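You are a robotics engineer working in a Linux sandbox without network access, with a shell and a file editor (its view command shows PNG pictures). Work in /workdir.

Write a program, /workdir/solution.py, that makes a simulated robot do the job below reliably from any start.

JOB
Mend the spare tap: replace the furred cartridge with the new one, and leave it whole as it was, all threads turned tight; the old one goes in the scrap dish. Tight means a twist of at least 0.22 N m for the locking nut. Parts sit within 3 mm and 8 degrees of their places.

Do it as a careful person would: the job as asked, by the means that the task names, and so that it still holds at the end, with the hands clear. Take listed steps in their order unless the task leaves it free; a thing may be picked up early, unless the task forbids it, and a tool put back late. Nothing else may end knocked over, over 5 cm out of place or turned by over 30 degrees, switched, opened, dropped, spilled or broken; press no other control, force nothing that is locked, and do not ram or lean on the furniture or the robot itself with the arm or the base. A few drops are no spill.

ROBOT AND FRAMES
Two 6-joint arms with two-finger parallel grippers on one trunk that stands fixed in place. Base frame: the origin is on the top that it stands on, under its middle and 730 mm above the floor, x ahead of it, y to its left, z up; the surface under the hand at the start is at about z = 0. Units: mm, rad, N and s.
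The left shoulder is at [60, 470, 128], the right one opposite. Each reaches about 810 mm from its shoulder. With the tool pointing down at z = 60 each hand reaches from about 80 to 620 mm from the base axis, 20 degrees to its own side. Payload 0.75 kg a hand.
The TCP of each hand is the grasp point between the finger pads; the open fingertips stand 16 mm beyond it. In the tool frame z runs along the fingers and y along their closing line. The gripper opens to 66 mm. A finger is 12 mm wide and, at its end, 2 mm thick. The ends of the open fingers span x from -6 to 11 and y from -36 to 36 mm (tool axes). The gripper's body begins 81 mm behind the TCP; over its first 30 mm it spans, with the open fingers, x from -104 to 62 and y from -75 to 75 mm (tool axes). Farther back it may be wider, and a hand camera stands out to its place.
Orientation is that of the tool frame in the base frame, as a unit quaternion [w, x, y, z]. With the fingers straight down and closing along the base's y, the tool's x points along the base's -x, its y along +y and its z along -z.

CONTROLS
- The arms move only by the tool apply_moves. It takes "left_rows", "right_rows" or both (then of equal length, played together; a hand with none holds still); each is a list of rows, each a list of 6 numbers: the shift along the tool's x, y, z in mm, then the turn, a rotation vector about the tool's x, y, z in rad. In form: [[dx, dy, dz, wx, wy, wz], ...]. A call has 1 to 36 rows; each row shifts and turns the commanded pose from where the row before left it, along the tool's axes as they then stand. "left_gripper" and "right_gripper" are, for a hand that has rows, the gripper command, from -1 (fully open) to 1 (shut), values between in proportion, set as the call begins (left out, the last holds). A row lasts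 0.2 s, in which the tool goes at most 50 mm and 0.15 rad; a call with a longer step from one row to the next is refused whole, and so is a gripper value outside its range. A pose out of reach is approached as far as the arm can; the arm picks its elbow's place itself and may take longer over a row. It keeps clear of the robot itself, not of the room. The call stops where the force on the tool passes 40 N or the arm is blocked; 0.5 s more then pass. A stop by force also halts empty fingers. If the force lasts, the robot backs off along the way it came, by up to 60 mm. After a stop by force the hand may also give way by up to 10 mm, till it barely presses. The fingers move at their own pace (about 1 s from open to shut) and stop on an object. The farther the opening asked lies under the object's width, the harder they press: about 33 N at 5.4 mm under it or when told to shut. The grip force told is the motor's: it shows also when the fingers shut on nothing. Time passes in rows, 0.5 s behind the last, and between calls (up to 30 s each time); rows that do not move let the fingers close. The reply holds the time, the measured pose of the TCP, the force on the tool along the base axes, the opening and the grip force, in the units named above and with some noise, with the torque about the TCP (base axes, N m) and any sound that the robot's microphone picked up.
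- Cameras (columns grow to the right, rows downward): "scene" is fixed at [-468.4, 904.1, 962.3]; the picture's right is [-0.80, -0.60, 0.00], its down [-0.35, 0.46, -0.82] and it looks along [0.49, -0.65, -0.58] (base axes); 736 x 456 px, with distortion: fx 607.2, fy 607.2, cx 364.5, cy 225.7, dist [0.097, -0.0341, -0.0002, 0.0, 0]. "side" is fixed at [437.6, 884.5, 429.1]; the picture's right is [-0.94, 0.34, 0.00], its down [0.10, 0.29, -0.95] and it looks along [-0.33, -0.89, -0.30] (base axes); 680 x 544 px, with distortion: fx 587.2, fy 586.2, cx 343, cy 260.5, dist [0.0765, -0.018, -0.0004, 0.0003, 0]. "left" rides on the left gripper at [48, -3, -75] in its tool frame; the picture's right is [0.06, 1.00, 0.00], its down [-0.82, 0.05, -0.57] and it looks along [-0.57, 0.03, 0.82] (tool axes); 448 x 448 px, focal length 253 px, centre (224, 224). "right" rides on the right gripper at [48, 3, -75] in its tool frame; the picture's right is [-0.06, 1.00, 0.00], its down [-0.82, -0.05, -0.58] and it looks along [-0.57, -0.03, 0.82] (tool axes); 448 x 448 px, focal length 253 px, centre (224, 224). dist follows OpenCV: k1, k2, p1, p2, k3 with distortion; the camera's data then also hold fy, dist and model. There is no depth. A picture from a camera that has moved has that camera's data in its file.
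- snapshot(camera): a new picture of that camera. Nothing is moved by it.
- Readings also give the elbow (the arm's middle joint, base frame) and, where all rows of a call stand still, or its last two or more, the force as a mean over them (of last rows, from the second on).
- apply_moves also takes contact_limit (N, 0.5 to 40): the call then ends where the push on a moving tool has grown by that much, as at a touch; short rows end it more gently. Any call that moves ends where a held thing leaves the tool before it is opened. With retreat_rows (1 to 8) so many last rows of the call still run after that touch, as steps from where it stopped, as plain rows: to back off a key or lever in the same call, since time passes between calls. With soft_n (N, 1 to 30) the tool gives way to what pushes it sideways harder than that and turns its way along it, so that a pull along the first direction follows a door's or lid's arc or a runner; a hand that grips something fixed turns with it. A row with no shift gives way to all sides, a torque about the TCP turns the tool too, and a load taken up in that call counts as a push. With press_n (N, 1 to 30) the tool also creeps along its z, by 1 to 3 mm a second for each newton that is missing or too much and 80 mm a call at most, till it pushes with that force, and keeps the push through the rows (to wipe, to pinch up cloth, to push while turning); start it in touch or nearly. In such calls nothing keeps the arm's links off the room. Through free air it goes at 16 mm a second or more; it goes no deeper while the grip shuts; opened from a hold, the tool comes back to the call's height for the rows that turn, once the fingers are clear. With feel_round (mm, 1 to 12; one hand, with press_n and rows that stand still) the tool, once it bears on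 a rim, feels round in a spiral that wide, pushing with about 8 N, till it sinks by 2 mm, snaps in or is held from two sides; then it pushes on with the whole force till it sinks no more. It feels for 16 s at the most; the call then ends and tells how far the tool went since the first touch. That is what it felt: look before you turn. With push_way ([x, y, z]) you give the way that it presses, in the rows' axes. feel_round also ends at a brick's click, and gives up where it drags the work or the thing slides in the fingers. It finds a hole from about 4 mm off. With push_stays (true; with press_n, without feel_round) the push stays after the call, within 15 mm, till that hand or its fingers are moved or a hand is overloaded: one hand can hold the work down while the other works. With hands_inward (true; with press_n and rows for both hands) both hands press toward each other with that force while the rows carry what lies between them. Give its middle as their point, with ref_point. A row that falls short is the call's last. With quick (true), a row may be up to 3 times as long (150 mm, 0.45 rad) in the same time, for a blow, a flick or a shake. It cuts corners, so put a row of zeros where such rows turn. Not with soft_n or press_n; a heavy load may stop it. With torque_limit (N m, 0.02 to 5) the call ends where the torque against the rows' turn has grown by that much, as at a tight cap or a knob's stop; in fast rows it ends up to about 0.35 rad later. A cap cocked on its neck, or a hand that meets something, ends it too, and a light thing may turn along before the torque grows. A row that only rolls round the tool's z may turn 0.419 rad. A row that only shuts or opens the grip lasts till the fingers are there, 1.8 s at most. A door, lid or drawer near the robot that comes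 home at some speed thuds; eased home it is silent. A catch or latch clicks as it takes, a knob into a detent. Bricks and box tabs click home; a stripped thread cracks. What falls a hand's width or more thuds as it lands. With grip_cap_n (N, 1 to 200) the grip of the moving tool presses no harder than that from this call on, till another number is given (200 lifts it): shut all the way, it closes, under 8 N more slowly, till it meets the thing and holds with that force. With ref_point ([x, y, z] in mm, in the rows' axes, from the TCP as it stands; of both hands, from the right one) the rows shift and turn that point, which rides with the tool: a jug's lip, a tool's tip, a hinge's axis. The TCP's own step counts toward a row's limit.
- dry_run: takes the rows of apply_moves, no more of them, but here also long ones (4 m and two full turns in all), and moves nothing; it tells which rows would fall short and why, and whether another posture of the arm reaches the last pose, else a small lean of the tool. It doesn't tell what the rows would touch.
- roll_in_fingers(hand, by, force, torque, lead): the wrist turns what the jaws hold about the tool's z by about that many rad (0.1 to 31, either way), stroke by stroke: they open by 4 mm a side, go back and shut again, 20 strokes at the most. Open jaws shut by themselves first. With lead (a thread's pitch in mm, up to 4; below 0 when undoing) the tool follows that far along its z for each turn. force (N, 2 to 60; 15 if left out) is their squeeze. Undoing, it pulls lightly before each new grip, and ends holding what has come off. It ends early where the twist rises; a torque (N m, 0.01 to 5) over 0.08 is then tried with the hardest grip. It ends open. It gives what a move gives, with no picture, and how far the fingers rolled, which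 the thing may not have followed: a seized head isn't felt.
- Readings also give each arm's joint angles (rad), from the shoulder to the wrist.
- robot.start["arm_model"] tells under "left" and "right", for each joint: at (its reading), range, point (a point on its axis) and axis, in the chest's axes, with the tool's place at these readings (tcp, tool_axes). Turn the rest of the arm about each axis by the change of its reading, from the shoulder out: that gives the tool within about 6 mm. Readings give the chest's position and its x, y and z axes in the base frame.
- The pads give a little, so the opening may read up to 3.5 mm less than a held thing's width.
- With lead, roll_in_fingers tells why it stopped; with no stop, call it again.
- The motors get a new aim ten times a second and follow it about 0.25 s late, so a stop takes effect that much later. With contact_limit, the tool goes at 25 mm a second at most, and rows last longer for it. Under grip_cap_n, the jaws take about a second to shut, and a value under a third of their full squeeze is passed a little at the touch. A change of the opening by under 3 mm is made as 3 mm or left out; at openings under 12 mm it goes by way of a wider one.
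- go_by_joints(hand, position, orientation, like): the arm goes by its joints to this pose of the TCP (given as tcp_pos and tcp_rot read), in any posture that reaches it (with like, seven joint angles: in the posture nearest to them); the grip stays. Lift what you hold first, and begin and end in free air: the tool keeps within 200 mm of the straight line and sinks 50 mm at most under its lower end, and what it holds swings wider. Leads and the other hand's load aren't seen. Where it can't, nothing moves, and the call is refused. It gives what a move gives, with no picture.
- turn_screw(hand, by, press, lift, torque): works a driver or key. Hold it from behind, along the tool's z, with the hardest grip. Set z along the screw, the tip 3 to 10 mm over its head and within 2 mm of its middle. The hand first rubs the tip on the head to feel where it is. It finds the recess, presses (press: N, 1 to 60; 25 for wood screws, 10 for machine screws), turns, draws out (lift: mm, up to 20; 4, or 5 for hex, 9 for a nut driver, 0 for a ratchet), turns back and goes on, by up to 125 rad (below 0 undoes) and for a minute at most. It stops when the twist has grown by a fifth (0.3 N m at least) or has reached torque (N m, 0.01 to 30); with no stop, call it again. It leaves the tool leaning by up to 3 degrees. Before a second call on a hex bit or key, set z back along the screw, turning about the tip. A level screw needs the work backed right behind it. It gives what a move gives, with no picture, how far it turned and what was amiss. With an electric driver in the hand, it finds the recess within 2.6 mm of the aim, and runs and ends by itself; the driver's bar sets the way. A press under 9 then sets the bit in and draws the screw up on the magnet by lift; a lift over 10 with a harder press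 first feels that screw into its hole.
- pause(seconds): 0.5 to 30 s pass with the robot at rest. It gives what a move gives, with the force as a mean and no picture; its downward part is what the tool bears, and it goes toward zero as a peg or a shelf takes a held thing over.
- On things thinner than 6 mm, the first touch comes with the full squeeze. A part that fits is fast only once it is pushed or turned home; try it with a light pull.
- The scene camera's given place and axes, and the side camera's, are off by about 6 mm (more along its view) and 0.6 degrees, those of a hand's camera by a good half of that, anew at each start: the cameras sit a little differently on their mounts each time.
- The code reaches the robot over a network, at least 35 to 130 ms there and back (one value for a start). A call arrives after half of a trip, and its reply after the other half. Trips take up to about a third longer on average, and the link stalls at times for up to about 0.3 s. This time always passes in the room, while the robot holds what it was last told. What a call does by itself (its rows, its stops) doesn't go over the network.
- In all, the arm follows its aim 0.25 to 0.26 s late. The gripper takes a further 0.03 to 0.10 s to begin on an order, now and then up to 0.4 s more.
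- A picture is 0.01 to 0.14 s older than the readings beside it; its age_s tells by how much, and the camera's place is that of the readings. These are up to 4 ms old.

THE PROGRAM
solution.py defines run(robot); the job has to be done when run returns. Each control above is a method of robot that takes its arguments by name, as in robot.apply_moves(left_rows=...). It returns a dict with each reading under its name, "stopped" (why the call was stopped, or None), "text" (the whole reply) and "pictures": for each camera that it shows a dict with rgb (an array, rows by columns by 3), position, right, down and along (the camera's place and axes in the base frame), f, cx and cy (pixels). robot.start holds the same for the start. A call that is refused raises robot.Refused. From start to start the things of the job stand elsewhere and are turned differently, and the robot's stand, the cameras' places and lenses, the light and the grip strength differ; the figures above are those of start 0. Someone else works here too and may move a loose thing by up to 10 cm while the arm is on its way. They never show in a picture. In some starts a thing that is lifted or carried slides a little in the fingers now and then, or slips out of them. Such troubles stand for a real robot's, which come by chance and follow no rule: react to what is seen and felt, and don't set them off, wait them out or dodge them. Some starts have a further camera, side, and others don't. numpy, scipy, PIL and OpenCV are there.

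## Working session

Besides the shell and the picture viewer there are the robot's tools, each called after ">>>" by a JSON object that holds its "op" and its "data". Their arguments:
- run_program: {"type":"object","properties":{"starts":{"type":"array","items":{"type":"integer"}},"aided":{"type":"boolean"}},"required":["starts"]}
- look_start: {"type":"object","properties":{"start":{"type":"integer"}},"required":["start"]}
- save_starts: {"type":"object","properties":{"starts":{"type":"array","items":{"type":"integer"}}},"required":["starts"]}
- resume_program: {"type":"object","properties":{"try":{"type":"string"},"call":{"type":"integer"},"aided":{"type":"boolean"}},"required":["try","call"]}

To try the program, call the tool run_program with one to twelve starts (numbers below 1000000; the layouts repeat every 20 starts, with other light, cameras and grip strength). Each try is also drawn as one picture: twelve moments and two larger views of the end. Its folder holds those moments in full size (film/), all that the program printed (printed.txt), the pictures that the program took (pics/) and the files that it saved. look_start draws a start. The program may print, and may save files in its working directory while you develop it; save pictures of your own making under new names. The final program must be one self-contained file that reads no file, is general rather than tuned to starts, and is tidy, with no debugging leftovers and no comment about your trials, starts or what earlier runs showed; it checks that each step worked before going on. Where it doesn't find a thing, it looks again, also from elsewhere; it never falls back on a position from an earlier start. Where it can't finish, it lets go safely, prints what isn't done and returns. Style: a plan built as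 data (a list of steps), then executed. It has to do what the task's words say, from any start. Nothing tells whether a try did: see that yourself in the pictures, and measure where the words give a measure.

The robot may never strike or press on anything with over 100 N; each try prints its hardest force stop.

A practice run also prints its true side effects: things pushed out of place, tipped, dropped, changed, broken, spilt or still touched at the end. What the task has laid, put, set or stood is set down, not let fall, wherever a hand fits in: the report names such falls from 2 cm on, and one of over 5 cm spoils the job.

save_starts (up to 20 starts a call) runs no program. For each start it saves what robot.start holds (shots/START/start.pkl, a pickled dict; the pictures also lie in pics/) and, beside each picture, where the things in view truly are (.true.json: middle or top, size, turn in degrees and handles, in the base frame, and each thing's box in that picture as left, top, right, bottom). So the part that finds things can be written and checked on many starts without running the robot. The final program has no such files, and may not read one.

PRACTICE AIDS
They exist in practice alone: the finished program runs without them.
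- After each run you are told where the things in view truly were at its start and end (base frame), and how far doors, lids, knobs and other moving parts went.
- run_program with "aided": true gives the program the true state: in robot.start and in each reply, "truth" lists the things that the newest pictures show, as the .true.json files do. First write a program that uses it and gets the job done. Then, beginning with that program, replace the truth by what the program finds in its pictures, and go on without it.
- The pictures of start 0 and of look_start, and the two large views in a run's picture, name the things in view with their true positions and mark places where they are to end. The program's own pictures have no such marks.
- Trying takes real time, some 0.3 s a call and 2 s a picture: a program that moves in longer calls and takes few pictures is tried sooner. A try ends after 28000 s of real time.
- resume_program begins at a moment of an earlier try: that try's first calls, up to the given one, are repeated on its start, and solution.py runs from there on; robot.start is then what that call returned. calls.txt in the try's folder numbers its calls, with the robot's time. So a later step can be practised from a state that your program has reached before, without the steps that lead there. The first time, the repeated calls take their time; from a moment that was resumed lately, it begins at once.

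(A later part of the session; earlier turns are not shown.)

View /workdir/v/a.png

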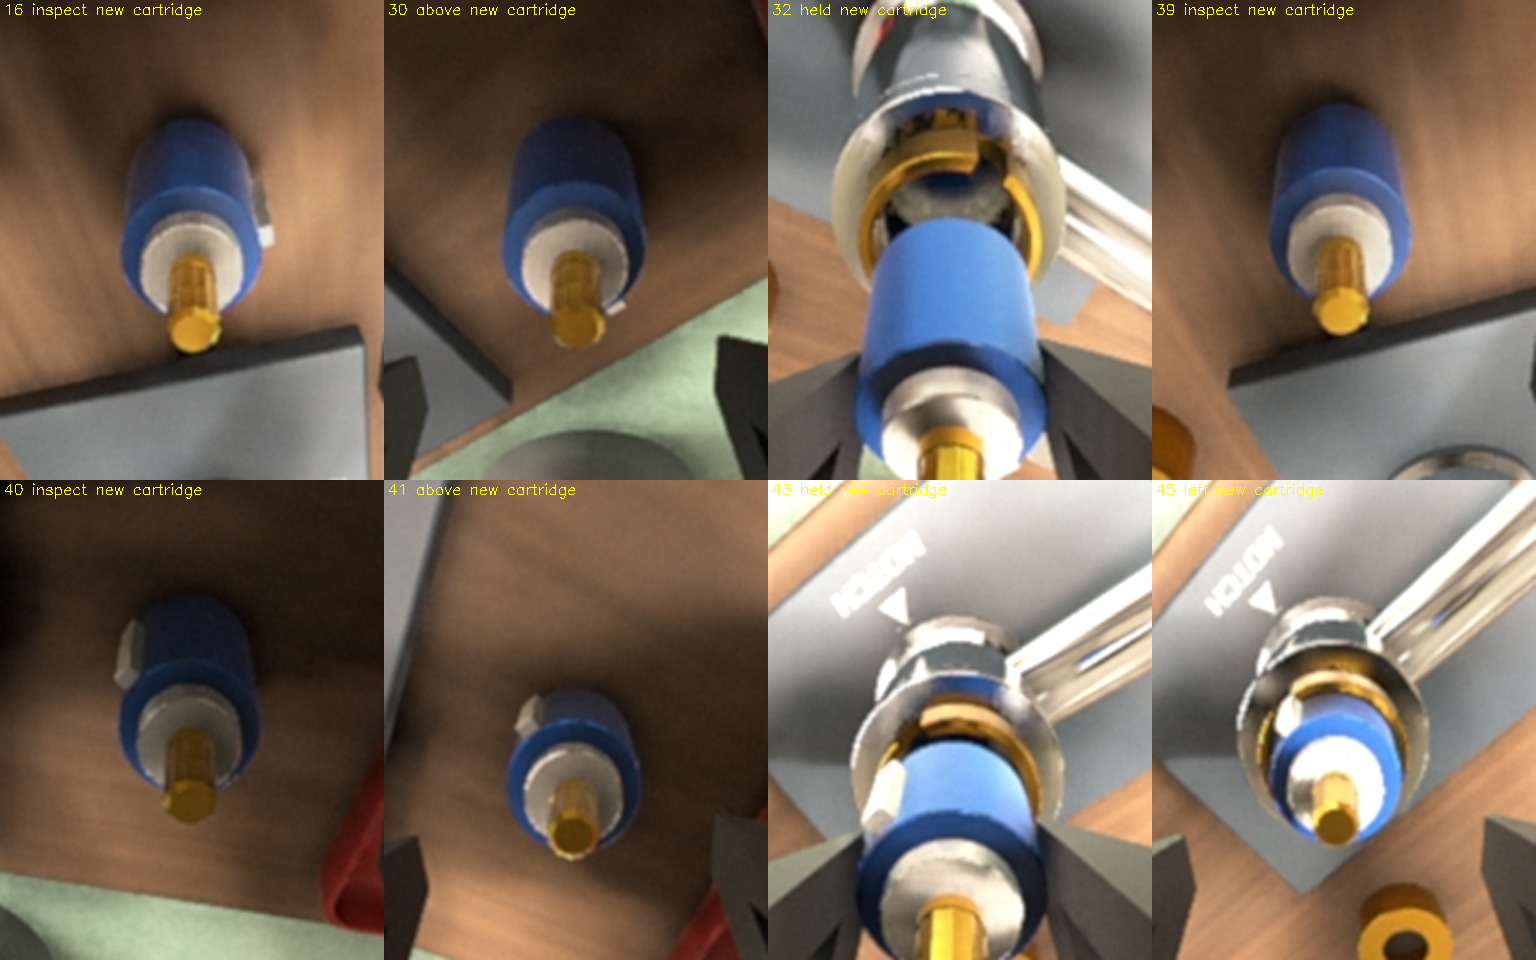

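```bash
cd /workdir && wc -l src/* && cat src/a_base.py src/b_arm.py
```

```text
   90 src/a_base.py
  297 src/b_arm.py
  252 src/c_survey.py
   67 src/d_parts.py
  120 src/e_sight.py
  135 src/f_bench.py
  442 src/g_job.py
   42 src/h_plan.py
 1445 total
"""Mend the spare tap: strip it, swap its cartridge and build it up again.

Lengths are in mm and angles in rad. The hands' cameras first calibrate the arms on the edges of
the board and of the tap's base plate; every part is then looked at before it is gripped or fitted.
"""
from dataclasses import dataclass

import cv2
import numpy as np
from numpy import pi, radians
from numpy.linalg import norm
from scipy.ndimage import gaussian_filter1d
from scipy.spatial.transform import Rotation

UP = np.array([0.0, 0.0, 1.0])


class Trouble(Exception):
    """An action did not come out as it should."""


# ---------------------------------------------------------------- geometry

def expm(turn):
    return cv2.Rodrigues(np.asarray(turn, float))[0]


def logm(R):
    return Rotation.from_matrix(R).as_rotvec()


def rot_z(angle):
    return expm(angle * UP)


def down(yaw):
    """The tool pointing straight down, its camera looking along the heading `yaw`."""
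    return rot_z(yaw) @ np.diag([-1.0, 1.0, -1.0])


def wrap(angle):
    return (angle + pi) % (2 * pi) - pi


def unit(v):
    return v / np.maximum(norm(v, axis=-1, keepdims=True), 1e-9)


def heading(v):
    return np.arctan2(v[1], v[0])


def at_height(p, z):
    return np.array([p[0], p[1], z], float)


def nearest_rotation(M):
    u, _, v = np.linalg.svd(M)
    return u @ v


def placed(place, points):
    """Points of a thing that stands at place = (x, y, yaw), in the base frame."""
    return np.asarray(points, float) @ rot_z(place[2]).T + at_height(place, 0)


def span(reach, step):
    return np.arange(-int(reach / step), int(reach / step) + 1) * step


def lattice(*axes):
    return np.stack(np.meshgrid(*axes, indexing="ij"), -1).reshape(-1, len(axes))


def robust_fit(misses, x, mean, sigma, scale, rounds=6):
    """Least squares with a Cauchy loss and a Gaussian prior; misses(x) gives residuals, weights."""
    x, eye = np.array(x, float), np.eye(len(x))
    for _ in range(rounds):
        r, weight = misses(x)
        J = np.array([(misses(x + 1e-3 * sigma * e)[0] - r) / 1e-3 for e in eye]).T
        d = np.zeros(len(x))
        for _ in range(6):
            w = weight / (scale ** 2 + (r + J @ d) ** 2)
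            d = -np.linalg.solve(J.T @ (J * w[:, None]) + eye, J.T @ (w * r) + (x - mean) / sigma)
        x += d * sigma
        if np.abs(J @ d).max(initial=0) < 0.05:
            break
    return x


# ---------------------------------------------------------------- the arms

JOINTS = [0, 1, 3, 4, 5, 6]
FINGERTIPS = 16.0
CAMERA_MOUNTS = {"left": ([48.0, -2.8, -74.7], [-0.48996, -0.46196, 1.45941]),
                 "right": ([48.0, 2.8, -74.7], [-0.46880, -0.49822, 1.57424])}


class Chain:
    """Forward and inverse kinematics of one arm."""

    def __init__(self, model, chest):
        self.rest = np.array(model["at"])[JOINTS]
        self.points = np.array(model["point"])[JOINTS] + chest
        self.axes = unit(np.array(model["axis"])[JOINTS])
        self.range = np.array(model["range"])[JOINTS]
        self.tcp = np.array(model["tcp"]) + chest
        self.tool = nearest_rotation(np.array(model["tool_axes"]).T)

    def state(self, q):
        """The tool's position and orientation, and the joints' axes and points."""
        R, t, axes, points = np.eye(3), np.zeros(3), [], []
        for axis, point, turn in zip(self.axes, self.points, q - self.rest):
            axes.append(R @ axis)
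            points.append(R @ point + t)
            M = expm(axes[-1] * turn)
            R, t = M @ R, M @ (t - points[-1]) + points[-1]
        return R @ self.tcp + t, R @ self.tool, np.array(axes), np.array(points)

    def pose(self, q):
        return self.state(q)[:2]

    def linearised(self, q):
        p, R, axes, points = self.state(q)
        return p, R, np.vstack([np.cross(axes, p - points).T, axes.T])

    def joints(self, p, R, seed):
        """The joint angles near `seed` for a pose, and whether they reach it."""
        q = np.array(seed, float)
        offset = self.pose(q)[1].T @ R
        q[5] += np.arctan2(offset[1, 0], offset[0, 0]) * np.sign(self.axes[5] @ self.tool[:, 2])
        for _ in range(40):
            at, turned, J = self.linearised(q)
            miss = np.r_[p - at, 200 * logm(R @ turned.T)]
            if norm(miss) < 2e-3:
                break
            J[3:] *= 200
            d = np.linalg.solve(J.T @ J + np.eye(6), J.T @ miss)
            q += d * min(1, 0.3 / np.abs(d).max())
            q[2] = max(q[2], 0.02)
        q[5] = wrap(q[5])
        return q, norm(miss) < 0.1


@dataclass(eq=False)
class Camera:
    p: np.ndarray
    R: np.ndarray
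    f: float
    centre: np.ndarray

    def project(self, points):
        d = (np.asarray(points, float) - self.p) @ self.R
        return d[..., :2] / np.maximum(d[..., 2:], 1) * self.f + self.centre

    def ray(self, pixels):
        xy = (np.asarray(pixels, float) - self.centre) / self.f
        return np.concatenate([xy, np.ones_like(xy[..., :1])], -1) @ self.R.T

    def on_level(self, pixels, z):
        d = self.ray(pixels)
        return self.p + d * (z - self.p[2]) / d[..., 2:]


@dataclass(eq=False)
class Shot:
    """A picture of a hand's camera, with the joint angles and the opening at which it was taken."""
    arm: "Arm"
    rgb: np.ndarray
    f: float
    centre: np.ndarray
    q: np.ndarray
    gap: float

    def camera(self, errors=None):
        errors = self.arm.errors if errors is None else errors
        p, R = self.arm.pose_at(self.q, errors)
        seat, turn = self.arm.mount
        return Camera(p + R @ (seat + errors[6:9]), R @ expm(errors[9:12]) @ turn, self.f, self.centre)


class Arm:
    """One arm, steered in calibrated coordinates with its joints' sag and friction fed forward.

    errors holds six joint offsets, the camera's shift and turn on its mount, and the base's shift.
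    lag holds each joint's sag and half its dead band, both learnt while the arm moves.
    grasp holds the foot and the orientation of the held part, in the tool frame.
    """
    SAG = np.array([0, -18, -7, 0, 1, 0]) * 1e-3
    BAND = np.array([3.5, 16, 7.5, 1, 3.5, 2]) * 1e-3
    STILL = np.array([0.6, 0.6, 0.8, 2, 1.5, 2]) * 1e-3
    OPENING = 66.0

    def __init__(self, robot, name):
        self.robot, self.name = robot, name
        chest = np.round(robot.start["chest position"][2]) * UP
        self.chain = Chain(robot.start["arm_model"][name], chest)
        self.shoulder = self.chain.points[1]
        self.mount = np.array(CAMERA_MOUNTS[name][0]), expm(CAMERA_MOUNTS[name][1])
        self.errors = np.zeros(15)
        self.bias, self.biases = np.zeros(6), []
        self.lag = np.c_[self.SAG, self.BAND]
        self.doubt = np.array([np.diag([b / 2 + 1e-3, b / 4 + 5e-4]) ** 2 for b in self.BAND])
        self.heard = ""
        self.held = self.grasp = None
        self.read(robot.start)
        self.aim = self.chain.pose(self.q)

    def read(self, reply):
        """Take in a reply; the joint angles are sharpened with the tool's reported pose."""
        w, x, y, z = reply[self.name + "_tcp_rot"]
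        q = np.array(reply[self.name + "_joint angles"])[JOINTS]
        p, R, J = self.chain.linearised(q)
        weight = np.repeat([1 / 0.15, 1 / 8e-4], 3)
        turn = logm(Rotation.from_quat([x, y, z, w]).as_matrix() @ R.T)
        miss, J = np.r_[reply[self.name + "_tcp_pos"] - p, turn] * weight, J * weight[:, None]
        self.q = q + self.bias + np.linalg.solve(J.T @ J + np.eye(6) / 7e-4 ** 2, J.T @ miss)
        self.force = np.array(reply[self.name + "_ft_force"])
        self.twist = reply[self.name + "_moment"][2]
        self.gap = reply[self.name + "_finger_gap"]
        self.heard += str(reply.get("heard") or "")
        self.time = reply["time"]  #D
        if reply.get("heard"): dbg("   heard", reply["heard"], reply["time"])  #D

    def pose_at(self, q, errors=None):
        errors = self.errors if errors is None else errors
        p, R = self.chain.pose(q + errors[:6])
        return p + errors[12:], R

    @property
    def p(self):
        return self.pose_at(self.q)[0]

    @property
    def R(self):
        return self.pose_at(self.q)[1]

    @property
    def hang(self):
        """How far the fingers, or the part that they hold, reach under the TCP."""
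        return FINGERTIPS if self.held is None else norm(self.grasp[0])

    def holding(self, foot, R):
        """The tool's pose that brings the held part to a pose."""
        tool = R @ self.grasp[1].T
        return foot - tool @ self.grasp[0], tool

    def solve(self, p, R, seed=None):
        """Joint angles for a pose, or None where it is out of reach."""
        seed = self.q if seed is None else seed
        q, reached = self.chain.joints(p - self.errors[12:], R, seed + self.errors[:6])
        q -= self.errors[:6]
        low, high = self.chain.range.T
        return q if reached and (q > low + 0.04).all() and (q < high - 0.04).all() else None

    def elbow_room(self, q):
        """How much farther the elbow may lean out sideways; there may be a wall beside the shoulder."""
        return abs(self.shoulder[1]) + 30 - abs(self.chain.state(q)[3][2, 1])

    def ease(self, p, R):
        """How easily a pose is reached: 1 with the elbow well bent and well in, 0 or less at a limit."""
        q = self.solve(p, R)
        if q is None or abs(q[5]) > self.chain.range[5, 1] - 0.1:
            return -1.0
        return min((q[2] - 0.4) / 0.35, self.elbow_room(q) / 15, 1.0)

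    def send(self, rows, **options):
        try:
            reply = self.robot.apply_moves(**{self.name + "_rows": rows}, **options)
        except self.robot.Refused as refusal:
            raise Trouble(f"a move was refused: {refusal}") from refusal
        self.read(reply)
        stopped = reply["stopped"]
        if stopped:
            dbg("STOP", stopped, self.time)  #D
            self.aim = self.chain.pose(self.q - self.bias)
            if "torque_limit" not in options or "torque" not in stopped:
                raise Trouble(stopped)
        return bool(stopped)

    def play(self, aims, **options):
        """Lead the motors through a list of joint aims. True if a torque limit cut that short."""
        poses = [self.aim]
        for q in aims:
            (p0, R0), (p, R) = poses[-1], self.chain.pose(q)
            turn = logm(R0.T @ R)
            n = int(max(norm(p - p0) / 48, norm(turn) / 0.145)) + 1
            poses += [(p0 + (p - p0) * k / n, R0 @ expm(turn * k / n)) for k in range(1, n + 1)]
        rows = [np.r_[R0.T @ (p - p0), logm(R0.T @ R)].tolist() for (p0, R0), (p, R) in zip(poses, poses[1:])]
        for first in range(0, len(rows), 36):
            self.aim = poses[min(first + 36, len(rows))]
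            if self.send(rows[first:first + 36], **options):
                return True
        return False

    def path(self, start, p, R, pace, turn_pace=0.13):
        """Joint angles from the posture `start` to a pose, along a line that bends only to keep the elbow in."""
        goal = self.solve(p, R, start)
        if goal is None:
            raise Trouble("a pose is out of reach")
        p0, R0 = self.pose_at(start)
        turn = max(norm(logm(R @ R0.T)), abs(goal[5] - start[5]))
        n = int(max(norm(p - p0) / pace, turn / turn_pace)) + 1
        shares = np.arange(1, n) / n
        if norm(p - p0) / n > 8:
            shares = np.r_[shares, 1 - 0.4 / n, 1 - 0.12 / n]
        postures = []
        for share in shares:
            seed = start + share * (goal - start)
            at, turned = p0 + share * (p - p0), self.pose_at(seed)[1]
            q = self.solve(at, turned, seed)
            if q is not None and self.elbow_room(q) < 0:
                q = self.solve(at - 1.5 * self.elbow_room(q) * unit(at_height(at - self.shoulder, 0)), turned, seed)
            postures.append(seed if q is None else q)
        return postures + [goal]

    def step(self, p, R, pace=30, via=(), learn=True):
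        """One move along straight lines, each joint leaning into its friction the way it turns."""
        postures = [self.q]
        for pose in (*via, (p, R)):
            postures += self.path(postures[-1], *pose, pace)
        anchor, way, aims = self.q.copy(), np.zeros(6), []
        for q in postures[1:]:
            moving = np.abs(q - anchor) > self.STILL
            way[moving], anchor[moving] = np.sign(q - anchor)[moving], q[moving]
            aims.append(q + self.lag[:, 0] + way * self.lag[:, 1])
        self.play(aims + aims[-1:] * 2 + [postures[-1] + self.lag[:, 0]])
        distance = np.abs(postures[-1] - postures[0])[1:3].sum()
        log_step(self, postures, aims, way, learn)  #D
        for j, doubt in enumerate(self.doubt):
            doubt += np.diag([(1.3 * distance * self.BAND[j]) ** 2 + 1e-7, 1e-8])
            if way[j] and learn:
                H = np.array([1, way[j]])
                gain = doubt @ H / (H @ doubt @ H + 1.2e-3 ** 2)
                self.lag[j] += gain * (aims[-1][j] - self.q[j] - H @ self.lag[j])
                doubt -= np.outer(gain, H @ doubt)

    def go(self, p, R, within=3.0, pace=30, via=()):
        """Move through free air to a pose, correcting till it is met. Height counts for half."""
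        for _ in range(5):
            self.step(p, R, pace, via)
            via = ()
            if norm((p - self.p) * [1, 1, 0.5]) < within and norm(logm(R @ self.R.T)) < 0.01 * within:
                break
        dbg(self.name[0], "t", self.time, "n", _ + 1, "to", p, "e", p - self.p, np.degrees(logm(R @ self.R.T)), "F", self.force, "gap", self.gap)  #D

    def bear(self, give):
        """Bear up or down as a spring would that is stretched by `give` mm; 0 makes the arm limp."""
        lever = self.chain.linearised(self.q)[2][2]
        friction = np.clip(lever / 100, -1, 1) * self.lag[:, 1] * np.clip(give / 2, -1, 1)
        push = friction + give * lever / (lever @ lever)
        shares = (0.3, 0.6, 0.85, 1, 1) if abs(give) > 2 else (1,)
        self.play([self.q + self.lag[:, 0] + share * push for share in shares])
        dbg("bear", give, "at", self.p, "F", self.force, "gap", self.gap)  #D

    def roll(self, angle, pace=0.4, **options):
        """Roll the tool, counterclockwise as seen from above. True if a torque limit ended that."""
        n = int(abs(angle) / pace) + 1
        for rows in np.array_split(np.arange(n), n // 37 + 1):
            self.aim = self.aim[0], self.aim[1] @ rot_z(-angle * len(rows) / n)
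            if self.send([[0.0] * 5 + [-angle / n]] * len(rows), **options):
                return True
        return False

    def open_to(self, gap):
        self.send([[0.0] * 6] * 2, **{self.name + "_gripper": 1 - 2 * min(gap / self.OPENING, 1)})

    def shut(self):
        self.open_to(0)
        dbg("shut", self.gap, "p", self.p, "F", self.force)  #D

    def look(self):
        """A picture. Its camera's place, which is steadier than the readings, trims their bias."""
        reply = self.robot.snapshot(camera=self.name)
        picture = reply["pictures"][self.name]
        R = nearest_rotation(np.c_[picture["right"], picture["down"], picture["along"]]) @ self.mount[1].T
        q = self.chain.joints(picture["position"] - R @ self.mount[0], R, self.q)[0]
        self.biases.append(q - self.q + self.bias)
        change = np.median(self.biases, axis=0) - self.bias
        self.bias, self.q = self.bias + change, self.q + change
        self.lag[:, 0] -= change
        centre = np.array([picture["cx"], picture["cy"]]) - 0.5
        shot = Shot(self, picture["rgb"], picture["f"], centre, q, self.gap)
        log_shot(shot, reply)  #D
        return shot
```

```bash
cd /workdir && cat src/c_survey.py src/d_parts.py
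```

```text
# ---------------------------------------------------------------- the board and the tap's plate

# Boxes as (x0, x1, y0, y1, z0, z1). The tap's frame has its origin on its axis and y along its spout.
PLATE = (-60.0, 60.0, -75.0, 85.0, 15.0, 28.0)
BOARD = (-125.0, 125.0, -310.0, 310.0, 0.0, 13.5)
BOARD_TOP = 15.0
DISH = (-45.0, 45.0, -55.0, 55.0, 19.0, 37.0)
LEVER_DOTS = np.array([[-3.55, 6.0, 24.0], [3.55, 6.0, 24.0]])
LEVER_SEAT = 161.0
WOOD, RED = 0.1, 0.8


def sample(image, pixels, border=cv2.BORDER_REPLICATE):
    pixels = pixels.astype(np.float32)
    return cv2.remap(image, pixels[..., 0], pixels[..., 1], cv2.INTER_LINEAR, borderMode=border)


def warmth(rgb):
    """How much redder than green a colour is: wood is warm, the plate and the table are not."""
    return np.log((rgb[..., 0] + 3.0) / (rgb[..., 1] + 3.0))


def unhidden(shot):
    """Mask of the picture without the hand's own fingers."""
    p, R = shot.arm.pose_at(shot.q)
    camera, mask = shot.camera(), np.ones(shot.rgb.shape[:2], np.uint8)
    for side in (-1, 1):
        inner = shot.gap / 2 - 1
        corners = [(x, side * (inner + dy), z) for x0, x1, width, z in ((-8, 13, 5, 18), (-22, 24, 34, -50))
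                   for x in (x0, x1) for dy in (0, width)]
        cv2.fillConvexPoly(mask, cv2.convexHull(camera.project(p + np.array(corners) @ R.T).astype(np.int32)), 0)
    return mask


def visible(shot, points, mask=None):
    """Which of these points lie within the picture and clear of the fingers."""
    camera, mask = shot.camera(), unhidden(shot) if mask is None else mask
    pixels = camera.project(points)
    inside = (pixels > 3).all(-1) & (pixels < np.array(mask.shape[::-1]) - 4).all(-1)
    inside &= (points - camera.p) @ camera.R[:, 2] > 20
    column, row = np.moveaxis(np.where(inside[..., None], pixels, 0).astype(int), -1, 0)
    return inside & (mask[row, column] > 0)


def find_rectangle(shots, box, limit, polarity):
    """Coarse place (x, y, yaw) of a box whose warmth is over (+1) or under (-1) a limit, unlike its ground's."""
    cell, rim = 3.0, 12.0
    xs, ys = np.arange(-60, 560, cell), np.arange(-600, 600, cell)
    grid = lattice(xs, ys, [box[5]]).reshape(len(xs), len(ys), 3)
    evidence = np.zeros(grid.shape[:2], np.float32)
    for shot in shots:
        warm = warmth(sample(shot.rgb.astype(np.float32), shot.camera().project(grid)))
        evidence += np.clip((warm - limit) / 0.12, -1, 1) * visible(shot, grid)
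    evidence = np.clip(evidence, -1, 1)
    half = np.array([box[1] - box[0], box[3] - box[2]]) / 2
    steps = span(norm(half + rim), cell)
    offsets = lattice(steps, steps).reshape(len(steps), len(steps), 2)
    best = (-np.inf, None)
    for yaw in radians(np.arange(-90, 90, 2)):
        beyond = (np.abs(offsets @ rot_z(yaw)[:2, :2]) - half).max(-1)
        outside, inside = (beyond > 0) & (beyond < rim), (beyond <= 0) & (beyond > -2 * rim)
        kernel = polarity * (inside / inside.sum() - outside / outside.sum())
        score = cv2.filter2D(evidence, -1, kernel.astype(np.float32), borderType=cv2.BORDER_CONSTANT)
        i, j = np.unravel_index(score.argmax(), score.shape)
        if score[i, j] > best[0]:
            middle = rot_z(yaw) @ [(box[0] + box[1]) / 2, (box[2] + box[3]) / 2, 0]
            best = (score[i, j], np.r_[(grid[i, j] - middle)[:2], yaw])
    dbg("rectangle", best)  #D
    return best[1] if best[0] > 0.5 else None


def outlines(tap, board, eye):
    """Ends and outward normals of the plate's and the board's outlines, as seen from `eye`."""
    starts, ends, normals = [], [], []
    for (x0, x1, y0, y1, z0, z1), place in ((PLATE, tap), (BOARD, board)):
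        corners = placed(place, [(x0, y0, 0), (x1, y0, 0), (x1, y1, 0), (x0, y1, 0)])
        outward = np.array([(0, -1, 0), (1, 0, 0), (0, 1, 0), (-1, 0, 0)]) @ rot_z(place[2]).T
        level = np.where(np.sum((eye - corners) * outward, 1) > 0, z0, z1)[:, None] * UP
        starts.append(corners + level)
        ends.append(np.roll(corners, -1, 0) + level)
        normals.append(outward)
    return np.vstack(starts), np.vstack(ends), np.vstack(normals)


def find_edges(shot, tap, board, reach):
    """Rows of (outline's number, column, row) where wood ends, within `reach` pixels of the outlines."""
    camera, image, mask = shot.camera(), shot.rgb.astype(np.float32), unhidden(shot)
    spots = placed(tap, lattice(span(150, 10), span(250, 10), [BOARD_TOP]))
    warm = warmth(sample(image, camera.project(spots)[None]))[0][visible(shot, spots, mask)]
    wood = np.median(warm[warm > WOOD]) if (warm > WOOD).any() else 0.3
    across, found = np.arange(-reach - 5, reach + 5.01, 0.5), [np.zeros((0, 3))]
    for number, (a, b, outward) in enumerate(zip(*outlines(tap, board, camera.p))):
        on_plate = number < 4
        points = a + np.arange(5, norm(b - a) - 4, 3 if on_plate else 6)[:, None] * unit(b - a)
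        points = points[visible(shot, points, mask)]
        if not len(points):
            continue
        pixels = camera.project(points)
        along = unit(camera.project(points + unit(b - a)) - pixels)
        normal = np.c_[along[:, 1], -along[:, 0]]
        to_wood = camera.project(points + (outward if on_plate else -outward)) - pixels
        normal *= np.sign(np.sum(to_wood * normal, 1))[:, None]
        lines = pixels[:, None] + across[:, None] * normal[:, None]
        profile = np.mean([sample(image, lines + k * along[:, None]) for k in (-1.5, -0.5, 0.5, 1.5)], 0)
        rise = gaussian_filter1d(profile[..., 0] - profile[..., 1], 2.0, axis=1, order=1)
        smooth = gaussian_filter1d(profile, 2.0, axis=1)
        warm = warmth(smooth) - wood
        cold = (warm < -0.17) & (warm > -0.75) & (smooth[..., 1] < 245) & (sample(mask, lines) > 0)
        valid = np.roll(np.abs(warm) < 0.16, -7, 1) & np.roll(cold, 7, 1)
        valid[:, :10] = valid[:, -10:] = False
        rows, k = np.arange(len(points)), np.where(valid, rise, 0).argmax(1)
        before, peak, after = rise[rows, k - 1], rise[rows, k], rise[rows, k + 1]
        good = valid[rows, k] & (peak > 0.6) & (peak >= before) & (peak >= after)
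        shift = across[k] + 0.25 * (before - after) / np.minimum(before - 2 * peak + after, -1e-6)
        found.append(np.c_[np.full(len(points), number), pixels + shift[:, None] * normal][good])
    return np.vstack(found)


def edge_misses(camera, tap, board, edges):
    a, b, _ = outlines(tap, board, camera.p)
    lines = np.cross(a - camera.p, b - camera.p) @ camera.R
    lines = (lines / norm(lines[:, :2], axis=1, keepdims=True))[edges[:, 0].astype(int)]
    return np.sum(lines[:, :2] * (edges[:, 1:] - camera.centre), 1) + lines[:, 2] * camera.f


def find_dots(shot, near, reach):
    """Pixels of the lever's red and blue dot within `reach` mm of the point `near`, or None."""
    camera = shot.camera()
    scale = camera.f / ((near - camera.p) @ camera.R[:, 2])
    image = cv2.GaussianBlur(shot.rgb.astype(np.float32), (0, 0), 0.7)
    size = int(8 * scale) | 1
    found = []
    for own, others in ((0, [1, 2]), (2, [0, 1])):
        tint = image[..., own] - image[..., others].max(-1)
        tint = cv2.morphologyEx(np.maximum(tint, -10), cv2.MORPH_TOPHAT, np.ones((size, size), np.uint8))
        count, labels, stats, centres = cv2.connectedComponentsWithStats((tint > 28).astype(np.uint8))
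        blobs = []
        for k in range(1, count):
            area = stats[k, 4]
            if 3 < area / scale ** 2 < 45 and area > 0.5 * stats[k, 2] * stats[k, 3] \
                    and norm(centres[k] - camera.project(near)) < reach * scale:
                inside = cv2.dilate((labels == k).astype(np.uint8), np.ones((5, 5))) > 0
                weight = np.clip(tint[inside] - 0.3 * tint[inside].max(), 0, None)
                blobs.append((tint[inside].max(), weight @ np.argwhere(inside)[:, ::-1] / weight.sum()))
        found.append(blobs)
    pairs = [(min(r, b), np.array([red, blue])) for r, red in found[0] for b, blue in found[1]
             if 5.5 < norm(np.subtract(*camera.on_level([red, blue], near[2]))) < 9]
    return max(pairs, key=lambda pair: pair[0])[1] if pairs else None


class Survey:
    """Fits the arms' errors, and the places of the tap and the board, to the edges in pictures."""
    ERROR_SIGMA = np.array([0.015, 0.01, 0.01, 0.05, 0.03, 0.03] + [3.0] * 3 + [0.006] * 3 + [3.0, 3.0, 2.0])
    FREE = np.array([30.0, 30.0, 0.1])

    def __init__(self, tap):
        self.tap, self.board = tap, np.array([-1e4, 0, 0])  # the board stays out of sight till it is found
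        self.views = []

    @property
    def oriented(self):
        """Whether the lever's dots have shown at which end of the plate the spout is."""
        return any(view["dots"] is not None for view in self.views)

    def turn_round(self):
        self.tap = np.r_[placed(self.tap, [0, PLATE[2] + PLATE[3], 0])[:2], wrap(self.tap[2] + pi)]

    def move_to(self, place):
        """Take the plate's new place; the spout is at the end that is nearer to its old heading."""
        yaw, self.tap = self.tap[2], place
        if abs(wrap(place[2] - yaw)) > pi / 2:
            self.turn_round()

    def add(self, shot):
        """Refine the fit by a picture of the whole tap. Tells whether that picture fits well."""
        view = {"shot": shot, "dots": None}
        self.views.append(view)
        for reach in (40, 20, 8, 3):
            view["edges"] = find_edges(shot, self.tap, self.board, reach)
            if reach == 3:
                view["dots"] = self.orient(shot)
            self.fit(shot.arm, max(0.3, reach / 10))
        misses = np.abs(edge_misses(shot.camera(), self.tap, self.board, view["edges"]))
        dbg("survey", len(misses), (view["edges"][:, 0] < 4).sum(), "med %.2f" % np.median(misses), None if view["dots"] is None else (shot.camera().project(placed(self.tap, LEVER_DOTS + LEVER_SEAT * UP)) - view["dots"]).ravel(), "dq", np.degrees(shot.arm.errors[:6]), shot.arm.errors[6:9], np.degrees(shot.arm.errors[9:12]), shot.arm.errors[12:], "tap", self.tap * [1, 1, 57.3], self.board * [1, 1, 57.3])  #D
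        if (misses < 0.6).sum() < 30:
            self.views.pop()
            self.fit(shot.arm, 0.3)
            return False
        return True

    def add_board(self):
        """Find the board in the pictures so far, and take its edges into the fit."""
        shots = [view["shot"] for view in self.views]
        self.board = find_rectangle(shots, BOARD, WOOD, 1)
        if self.board is None:
            raise Trouble("the board is not to be seen")
        for reach in (20, 8, 3):
            for view in self.views:
                view["edges"] = find_edges(view["shot"], self.tap, self.board, reach)
            self.fit(shots[0].arm, max(0.3, reach / 10))
        dbg("board", self.board * [1, 1, 57.3], self.tap * [1, 1, 57.3])  #D

    def follow(self, shot):
        """Place the tap anew by its plate's edges in one picture. Tells whether they show clearly."""
        camera, tap = shot.camera(), self.tap
        for reach in (12, 3):
            edges = find_edges(shot, tap, self.board, reach)
            edges = edges[edges[:, 0] < 4]
            tap = robust_fit(lambda x: (edge_misses(camera, x, self.board, edges), 0.1),
                             tap, self.tap, np.array([3, 3, 0.03]), reach / 8)
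        clear = (np.abs(edge_misses(camera, tap, self.board, edges)) < 1).sum() >= 20
        dbg("follow", len(edges), (np.abs(edge_misses(camera, tap, self.board, edges)) < 1).sum(), (tap - self.tap) * [1, 1, 57.3])  #D
        if clear:
            self.tap = tap
        return clear

    def orient(self, shot):
        """Find the lever's dots, and turn the tap round where they ask for it."""
        top = LEVER_SEAT + LEVER_DOTS[0, 2]
        dots = find_dots(shot, at_height(self.tap, top), 35)
        if dots is not None and not self.oriented:
            red, blue = shot.camera().on_level(dots, top)
            if abs(wrap(heading(blue - red) - self.tap[2])) > pi / 2:
                self.turn_round()
                for view in self.views:
                    number = view["edges"][:, 0]
                    number[number < 4] = (number[number < 4] + 2) % 4
        return dots

    def fit(self, arm, scale):
        """The first arm's pictures place the tap and the board; the other arm is fitted to those."""
        views = [view for view in self.views if view["shot"].arm is arm]
        first = len(views) == len(self.views)

        def misses(x):
            found, weights = [np.zeros(0)], [np.zeros(0)]
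            for view in views:
                camera = view["shot"].camera(x[:15])
                found.append(edge_misses(camera, x[15:18], x[18:], view["edges"]))
                weights.append(np.full(len(view["edges"]), 0.1))
                if view["dots"] is not None:
                    dots = camera.project(placed(x[15:18], LEVER_DOTS + LEVER_SEAT * UP))
                    found.append((dots - view["dots"]).ravel())
                    weights.append(np.full(4, 0.5))
            return np.concatenate(found), np.concatenate(weights)

        places = np.r_[self.tap, self.board]
        sigma = np.r_[self.ERROR_SIGMA, np.tile(self.FREE, 2) * (1 if first else 1e-5)]
        x = robust_fit(misses, np.r_[arm.errors, places], np.r_[np.zeros(15), places], sigma, scale)
        arm.errors, self.tap, self.board = x[:15], x[15:18], x[18:]


# ---------------------------------------------------------------- the parts

@dataclass(eq=False)
class Part:
    """A round part. Its frame has its origin in its foot, and is the tap's frame when it is seated.

    seat: its foot's height on the tap; entry: the foot's height where it begins to fit closely;
    hold: the TCP's height over its foot; grips: the tool's orientations on it, the best first;
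    rings: its round edges, as `outline` takes them; face: such a ring on a plain face, and its colour.
    It is on the "tap", on the "board", in the "dish", in the "hand" or "lost".
    """
    name: str
    radius: float
    height: float
    seat: float
    entry: float
    hold: float
    joint: str
    grips: list
    rings: list
    face: tuple
    handle: float = 0.0
    ribbed: bool = False

    def __post_init__(self):
        self.where, self.foot, self.R = "tap", self.seat * UP, np.eye(3)

    @property
    def opening(self):
        return min(2 * self.radius + 19, Arm.OPENING)

    @property
    def yaw(self):
        return heading(self.R[:, 0])


ANY_SIDE = (0, 30, -30, 60, -60, 90, -90, 135, -135, 180)
NECK_RINGS = [(18.5, 131.5, 180), (15.5, 131.0, 180), (25.0, 120.0, 110)]
NECK_TOP = 131.0
RIB = lattice((-14.8, -18.0), (-2.3, 2.3), (13.0, 34.0))


def grips(yaws, lean=0):
    return [down(radians(yaw)) @ expm([0, -radians(lean), 0]) for yaw in yaws]


def cartridge(name, colour):
    rib_in_view = grips((30, -30, 15, -15, 0, 40, -40), lean=15) + grips((0, 15, -15, 30, -30, 40, -40))
    rings = [(3.75, 62, 180), (4.75, 60.5, 180), (4.6, 42, 90), (10.75, 41.5, 140), (11, 37.5, 100), (14.75, 37, 130),
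             (15, 0, 80)]
    return Part(name, 15.0, 62.0, 111.0, 131.0, 41.0, "key", rib_in_view, rings, (13.5, 35, 110, colour))


def make_parts():
    """The parts, in the order in which they come off, and the new cartridge, which has yet to be found."""
    new = cartridge("new cartridge", "blue")
    new.ribbed, new.where, new.foot = True, "lost", None
    parts = [Part("lever", 21.0, 24.0, LEVER_SEAT, 173.0, 19.5, "push", grips((-90, 90)),
                  [(18.4, 24.5, 180), (21.3, 20.7, 180)], (13, 24.5, 180, "grey"), handle=88.0),
             Part("dome", 25.5, 42.0, 119.0, 151.0, 33.0, "push", grips((0, 90, -90, 180, 45, -45, 135, -135)),
                  [(24.5, 37.5, 180), (12, 41.7, 180), (26.2, 33, 90), (26, 0, 70)], (18, 40, 180, "grey")),
             Part("nut", 22.5, 27.0, 123.0, 149.0, 23.5, "thread", grips(ANY_SIDE),
                  [(22.75, 26.5, 180), (11.5, 26.2, 180), (22.7, 0, 70)], (17, 26.5, 180, "brass")),
             cartridge("old cartridge", "brown"), new]
    return {part.name: part for part in parts}
```

```bash
cd /workdir && cat src/e_sight.py src/f_bench.py
```

```text
# ---------------------------------------------------------------- seeing the parts

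CLEAR = 0.26


def is_colour(rgb, colour):
    red, blue = warmth(rgb), warmth(rgb[..., ::-1])
    return {"grey": (abs(red) < 0.2) & (abs(blue) < 0.25), "brass": blue < -0.7, "blue": blue - red > 0.5,
            "brown": red > 0.08}[colour]


def outline(rings, toward):
    """Points and tangents of rings (radius, height, degrees that show on each side of the heading `toward`)."""
    radius, height, angle = np.array([(r, z, a) for r, z, arc in rings for a in span(arc - 1, 18 / np.sqrt(r))]).T
    cos, sin = np.cos(radians(angle) + toward), np.sin(radians(angle) + toward)
    return np.c_[radius * cos, radius * sin, height], np.c_[-sin, cos, 0 * sin]


class Sight:
    """Finds round parts in a picture by laying their rings on its edges."""

    def __init__(self, shot):
        self.shot, self.camera = shot, shot.camera()
        self.rgb = shot.rgb.astype(np.float32)
        gy, gx = np.gradient(cv2.GaussianBlur(np.log(self.rgb + 25), (0, 0), 0.9), axis=(0, 1))
        crest = cv2.dilate((gx * gx + gy * gy).sum(-1), np.ones((5, 5), np.uint8))
        # An edge is a vector at twice its normal's angle, of length 1 on the crest of a clear one.
        self.edges = np.dstack([(gx * gx - gy * gy).sum(-1), (2 * gx * gy).sum(-1)])
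        self.edges *= (unhidden(shot) / (crest + 0.035 ** 2))[..., None]

    def match(self, points, tangents, blur=0.0):
        """How well each row of points lies on edges: about 0.1 by chance, over 0.3 on a part."""
        edges = cv2.GaussianBlur(self.edges, (0, 0), blur) if blur else self.edges
        pixels = self.camera.project(points)
        tx, ty = np.moveaxis(unit(self.camera.project(points + tangents) - pixels), -1, 0)
        a, b = np.moveaxis(sample(edges, pixels, cv2.BORDER_CONSTANT), -1, 0)
        return np.mean(a * (ty * ty - tx * tx) - b * 2 * tx * ty, -1)

    def settle(self, rings, foot, R, reach, pivot=None, axis=UP):
        """The best fit (score, foot, orientation) of rings near a pose.

        reach: how far to seek along x, y and z, and how far to tilt about `axis` through `pivot`.
        """
        points, tangents = (rows @ R.T for rows in outline(rings, heading((self.camera.p - foot) @ R)))
        pivot = foot if pivot is None else pivot
        pixel = norm(foot + rings[0][1] * R[:, 2] - self.camera.p) / self.camera.f
        steps = (3 * pixel, 3 * pixel, 5 * pixel, radians(4))
        trials = lattice(*[span(far, step) for far, step in zip(reach, steps)])
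        for blur, shrink in ((2.0, 0.5), (1.0, 0.25), (0, 0.12), (0, 0.06), (0, 0)):
            tilts = Rotation.from_rotvec(-trials[:, 3:] * axis).as_matrix()
            scores = self.match(pivot + (foot - pivot + trials[:, None, :3] + points) @ tilts, tangents @ tilts, blur)
            best = trials[np.argmax(scores - 3 * trials[:, 3] ** 2)]
            trials = best + lattice(*[span(2 * (far > 0), 1) * step * shrink for far, step in zip(reach, steps)])
        tilt = expm(best[3] * axis)
        return scores.max(), pivot + tilt @ (foot - pivot + best[:3]), tilt @ R

    def find(self, part, feet):
        """Where a part stands, at or close by one of these places; None if it is not seen there."""
        feet = feet[visible(self.shot, feet + part.face[1] * UP) & (norm(feet - self.camera.p, axis=1) < 430)]
        if len(feet):
            toward = heading(self.camera.p - feet.mean(0))
            pixels = self.camera.project(feet[:, None] + outline([part.face[:3]], toward)[0][::5])
            feet = feet[is_colour(sample(self.rgb, pixels), part.face[3]).mean(1) > 0.4]
        if not len(feet):
            return None
        points, tangents = outline([ring for ring in part.rings if ring[2] > 120], toward)
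        scores, fits = self.match(feet[:, None] + points[::2], tangents[::2], 1.2), []
        for _ in range(3):
            foot = feet[scores.argmax()]
            fits.append(self.settle(part.rings, foot, np.eye(3), (3, 3, 0, 0))[:2])
            scores[norm(feet - foot, axis=1) < 6] = -1
        score, foot = max(fits, key=lambda fit: fit[0])
        self.score, self.foot = score, foot  #D
        dbg("find", self.shot.index, part.name, round(score, 2), foot)  #D
        return foot if score > CLEAR else None

    def patch(self, points):
        """Mask of the pixels that a convex body covers."""
        mask = np.zeros(self.rgb.shape[:2], np.uint8)
        corners = cv2.convexHull(np.round(self.camera.project(points) * 16).astype(np.int32))
        return cv2.fillConvexPoly(mask, corners, 1, shift=4) > 0

    def rib_turn(self, foot, R):
        """How far the new cartridge is turned from R, if its white rib faces the camera; else None."""
        def cylinder(radius, low, high):
            return self.patch(foot + outline([(radius, low, 180), (radius, high, 180)], 0)[0] @ R.T)

        wall = cylinder(14.5, 1, 37) & ~cylinder(12, 37, 43) & (unhidden(self.shot) > 0)
        blue = warmth(self.rgb[..., ::-1]) - warmth(self.rgb)
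        white = np.clip(2 - 4 * blue / max(np.median(blue[wall]), 0.5), -1, 1)
        turns = heading((foot - self.camera.p) @ R) + radians(span(75, 1))
        ribs = [self.patch(foot + RIB @ (R @ rot_z(turn)).T) & wall for turn in turns]
        scores = gaussian_filter1d([white[rib].sum() for rib in ribs], 2.0, mode="nearest")
        best = scores.argmax()
        dbg("rib", best - 75, scores[best].round(), ribs[best].sum())  #D
        return wrap(turns[best]) if scores[best] > max(0.35 * ribs[best].sum(), 10) and 5 < best < 145 else None

    def lever_pose(self, foot, R):
        """The lever's pose by its dots, if they show near the pose that is given; else None."""
        dots = find_dots(self.shot, foot + LEVER_DOTS[0, 2] * R[:, 2], 18)
        if dots is None:
            return None
        rays = self.camera.ray(dots)
        rays /= -(rays @ R[:, 2])[:, None]
        red, blue = self.camera.p + rays * norm(LEVER_DOTS[1] - LEVER_DOTS[0]) / norm(rays[1] - rays[0])
        R = R @ rot_z(heading((blue - red) @ R))
        return red - R @ LEVER_DOTS[0], R

    def pose(self, part, foot, R, *search):
        """The pose of a part near the one that is given, sought as by `settle`; None if it is not seen."""
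        if part.handle:
            pose = self.lever_pose(foot, R)
            log_pose(self, part, 1, pose)  #D
            return pose
        score, foot, R = self.settle(part.rings, foot, R, *search)
        turn = self.rib_turn(foot, R) if part.ribbed else None
        log_pose(self, part, score, (foot, R @ rot_z(turn or 0)))  #D
        return (foot, R @ rot_z(turn or 0)) if score > CLEAR else None


# ---------------------------------------------------------------- what stands where

MAST_RADIUS = 45.0


def hand_points(gap):
    """Points on the hand's outside, in the tool frame."""
    fingers = [(x * (1 + (16 - z) / 100), side * (gap / 2 + 3 + 0.42 * (16 - z)), z)
               for x in (-7, 11) for side in (-1, 1) for z in (16, 0, -20, -40, -60, -80)]
    body = [(x, y, -81) for x in np.linspace(-104, 62, 7) for y in np.linspace(-75, 75, 7)]
    return np.array(fingers + body + [(x, y, -65) for x in (40, 75) for y in (-22, 22)], float)


def beside(points, place, box):
    """How far points lie from a box, as seen from above."""
    x, y, _ = ((points - at_height(place, 0)) @ rot_z(place[2])).T
    return np.hypot(x - np.clip(x, *box[:2]), y - np.clip(y, *box[2:4]))


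def clearance(points, obstacles, above=True):
    """Least distance of points from obstacles, each a place, a box and a margin round it."""
    least = np.inf
    for place, box, margin in obstacles:
        aside = beside(points, place, box) - margin
        least = min(least, (np.maximum(aside, points[:, 2] - box[5]) if above else aside).min())
    return least


class Bench:
    """What is known of the things' places, and which hand can take a part from one to another."""

    def __init__(self, arms):
        self.arms = arms
        self.parts = make_parts()
        self.survey = self.dish = None

    def on_axis(self, z):
        return at_height(self.survey.tap, z)

    def stack(self, but=None):
        """The parts on the tap, the uppermost first."""
        return [part for part in self.parts.values() if part.where == "tap" and part is not but]

    def tap_top(self, but=None):
        return max([NECK_TOP] + [part.foot[2] + part.height for part in self.stack(but)])

    def grounded(self, points):
        """The points, each put down on what lies under it."""
        points = np.array(points) * [1, 1, 0]
        for place, box, z in ((self.survey.board, BOARD, BOARD_TOP), (self.survey.tap, PLATE, PLATE[5]),
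                              (self.dish, DISH, DISH[4])):
            points[beside(points, place, box) == 0, 2] = z
        return points

    def obstacles(self, but=None, tap=True):
        found = [((0, 0, 0), (0, 0, 0, 0, 0, 1000), MAST_RADIUS)]
        if tap:
            boxes = ((0, 0, 0, 0, 0, self.tap_top()), 27), ((0, 0, 0, 115, 0, 115), 14), (PLATE, 0)
            found += [(self.survey.tap, box, margin) for box, margin in boxes]
        if self.dish is not None:
            found.append((self.dish, DISH, 0))
        for part in self.parts.values():
            if part is not but and part.where in ("board", "dish"):
                place, top = at_height(part.foot, part.yaw), part.foot[2] + part.height
                found += [(place, (0, 0, 0, 0, 0, top), part.radius), (place, (0, 0, 0, part.handle, 0, top), 12)]
        return found

    def travel_height(self, a, b, hang, but=None):
        """The height at which the TCP may go from a to b with something that hangs so far under it."""
        near_tap = norm(np.linspace(a[:2], b[:2], 30) - self.survey.tap[:2], axis=1).min() < 170
        return (self.tap_top(but) if near_tap else 115.0) + hang + 14

    @staticmethod
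    def room(arm, p, R, obstacles, gap=Arm.OPENING):
        """How easily a hand takes a pose: 1 with room and reach to spare, 0 or less not at all."""
        return min(clearance(p + hand_points(gap) @ R.T, obstacles) / 12, arm.ease(p, R))

    def ease(self, arm, part, foot, R, where):
        """How easily the tool, turned as R, gets at a part that stands at `foot`, on the scale of `room`."""
        p = foot + part.hold * UP
        above = at_height(p, max(self.travel_height(p, p, part.hold, part), foot[2] + part.height + 30))
        return min(self.room(arm, p, R, self.obstacles(part, tap=where != "tap"), part.opening), arm.ease(above, R))

    def route(self, part, goal):
        """The hand, its grip on the part, and where, at which place and how turned it will leave the part.

        Where no grip serves at both ends, the part is first put down within reach of a better one.
        """
        def first_ease(hold):
            return self.ease(hold[0], part, part.foot, part.R @ hold[1], part.where)

        holds = [(arm, grip) for grip in part.grips for arm in self.arms]
        best, route = 0, None
        for rank, hold in enumerate(holds):
            ease = first_ease(hold) - 0.005 * rank
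            if ease > best + 0.05:
                last_ease, foot, yaw = self.end_pose([hold], part, goal)
                if min(ease, last_ease) > best:
                    best, route = min(ease, last_ease), (*hold, goal, foot, yaw)
        if best < 0.2 and goal != "board":
            first = max(holds + [(arm, rot_z(pi) @ grip) for arm, grip in holds], key=first_ease)
            second = max(holds, key=lambda hold: self.end_pose([hold], part, goal)[0])
            ease, foot, yaw = self.end_pose([first, second], part, "board")
            if min(ease, first_ease(first), self.end_pose([second], part, goal)[0]) > best + 0.1:
                route = (*first, "board", foot, yaw)
        if route is None:
            raise Trouble(f"the {part.name} is out of reach")
        dbg("ease", best)  #D
        return route

    def end_pose(self, holds, part, goal):
        """The ease, place and yaw of the easiest pose in which each of these holds can leave a part at its goal."""
        yaw, obstacles = self.survey.tap[2], self.obstacles(part)
        if goal == "tap":
            ends = [(self.on_axis(part.seat), yaw)]
        elif goal == "dish":
            ends = [(at_height(self.dish, DISH[4]), part.yaw + turn) for turn in radians(ANY_SIDE)]
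        else:
            spots = placed(self.survey.board, lattice(np.arange(-90, 61, 15), span(260, 10), [BOARD_TOP]))
            spots = spots[beside(spots + (part.handle + 30) * rot_z(yaw)[:, 1], self.survey.board, BOARD) == 0]
            ends = [(foot, yaw) for foot in sorted(spots, key=lambda foot: norm(foot - self.on_axis(0)))]
        best = (0, None, None)
        for foot, yaw in ends:
            body = foot + np.linspace(0, part.handle, 4)[:, None] * rot_z(yaw)[:, 1]
            ease = min((clearance(body, obstacles, above=False) - part.radius) / 35, 1) if goal == "board" else 1
            for arm, grip in holds:
                if ease > best[0] + 0.05:
                    ease = min(ease, self.ease(arm, part, foot, rot_z(yaw) @ grip, goal))
            if ease > best[0] + 0.05:
                best = ease, foot, yaw
            if ease > 0.9:
                break
        return best
```

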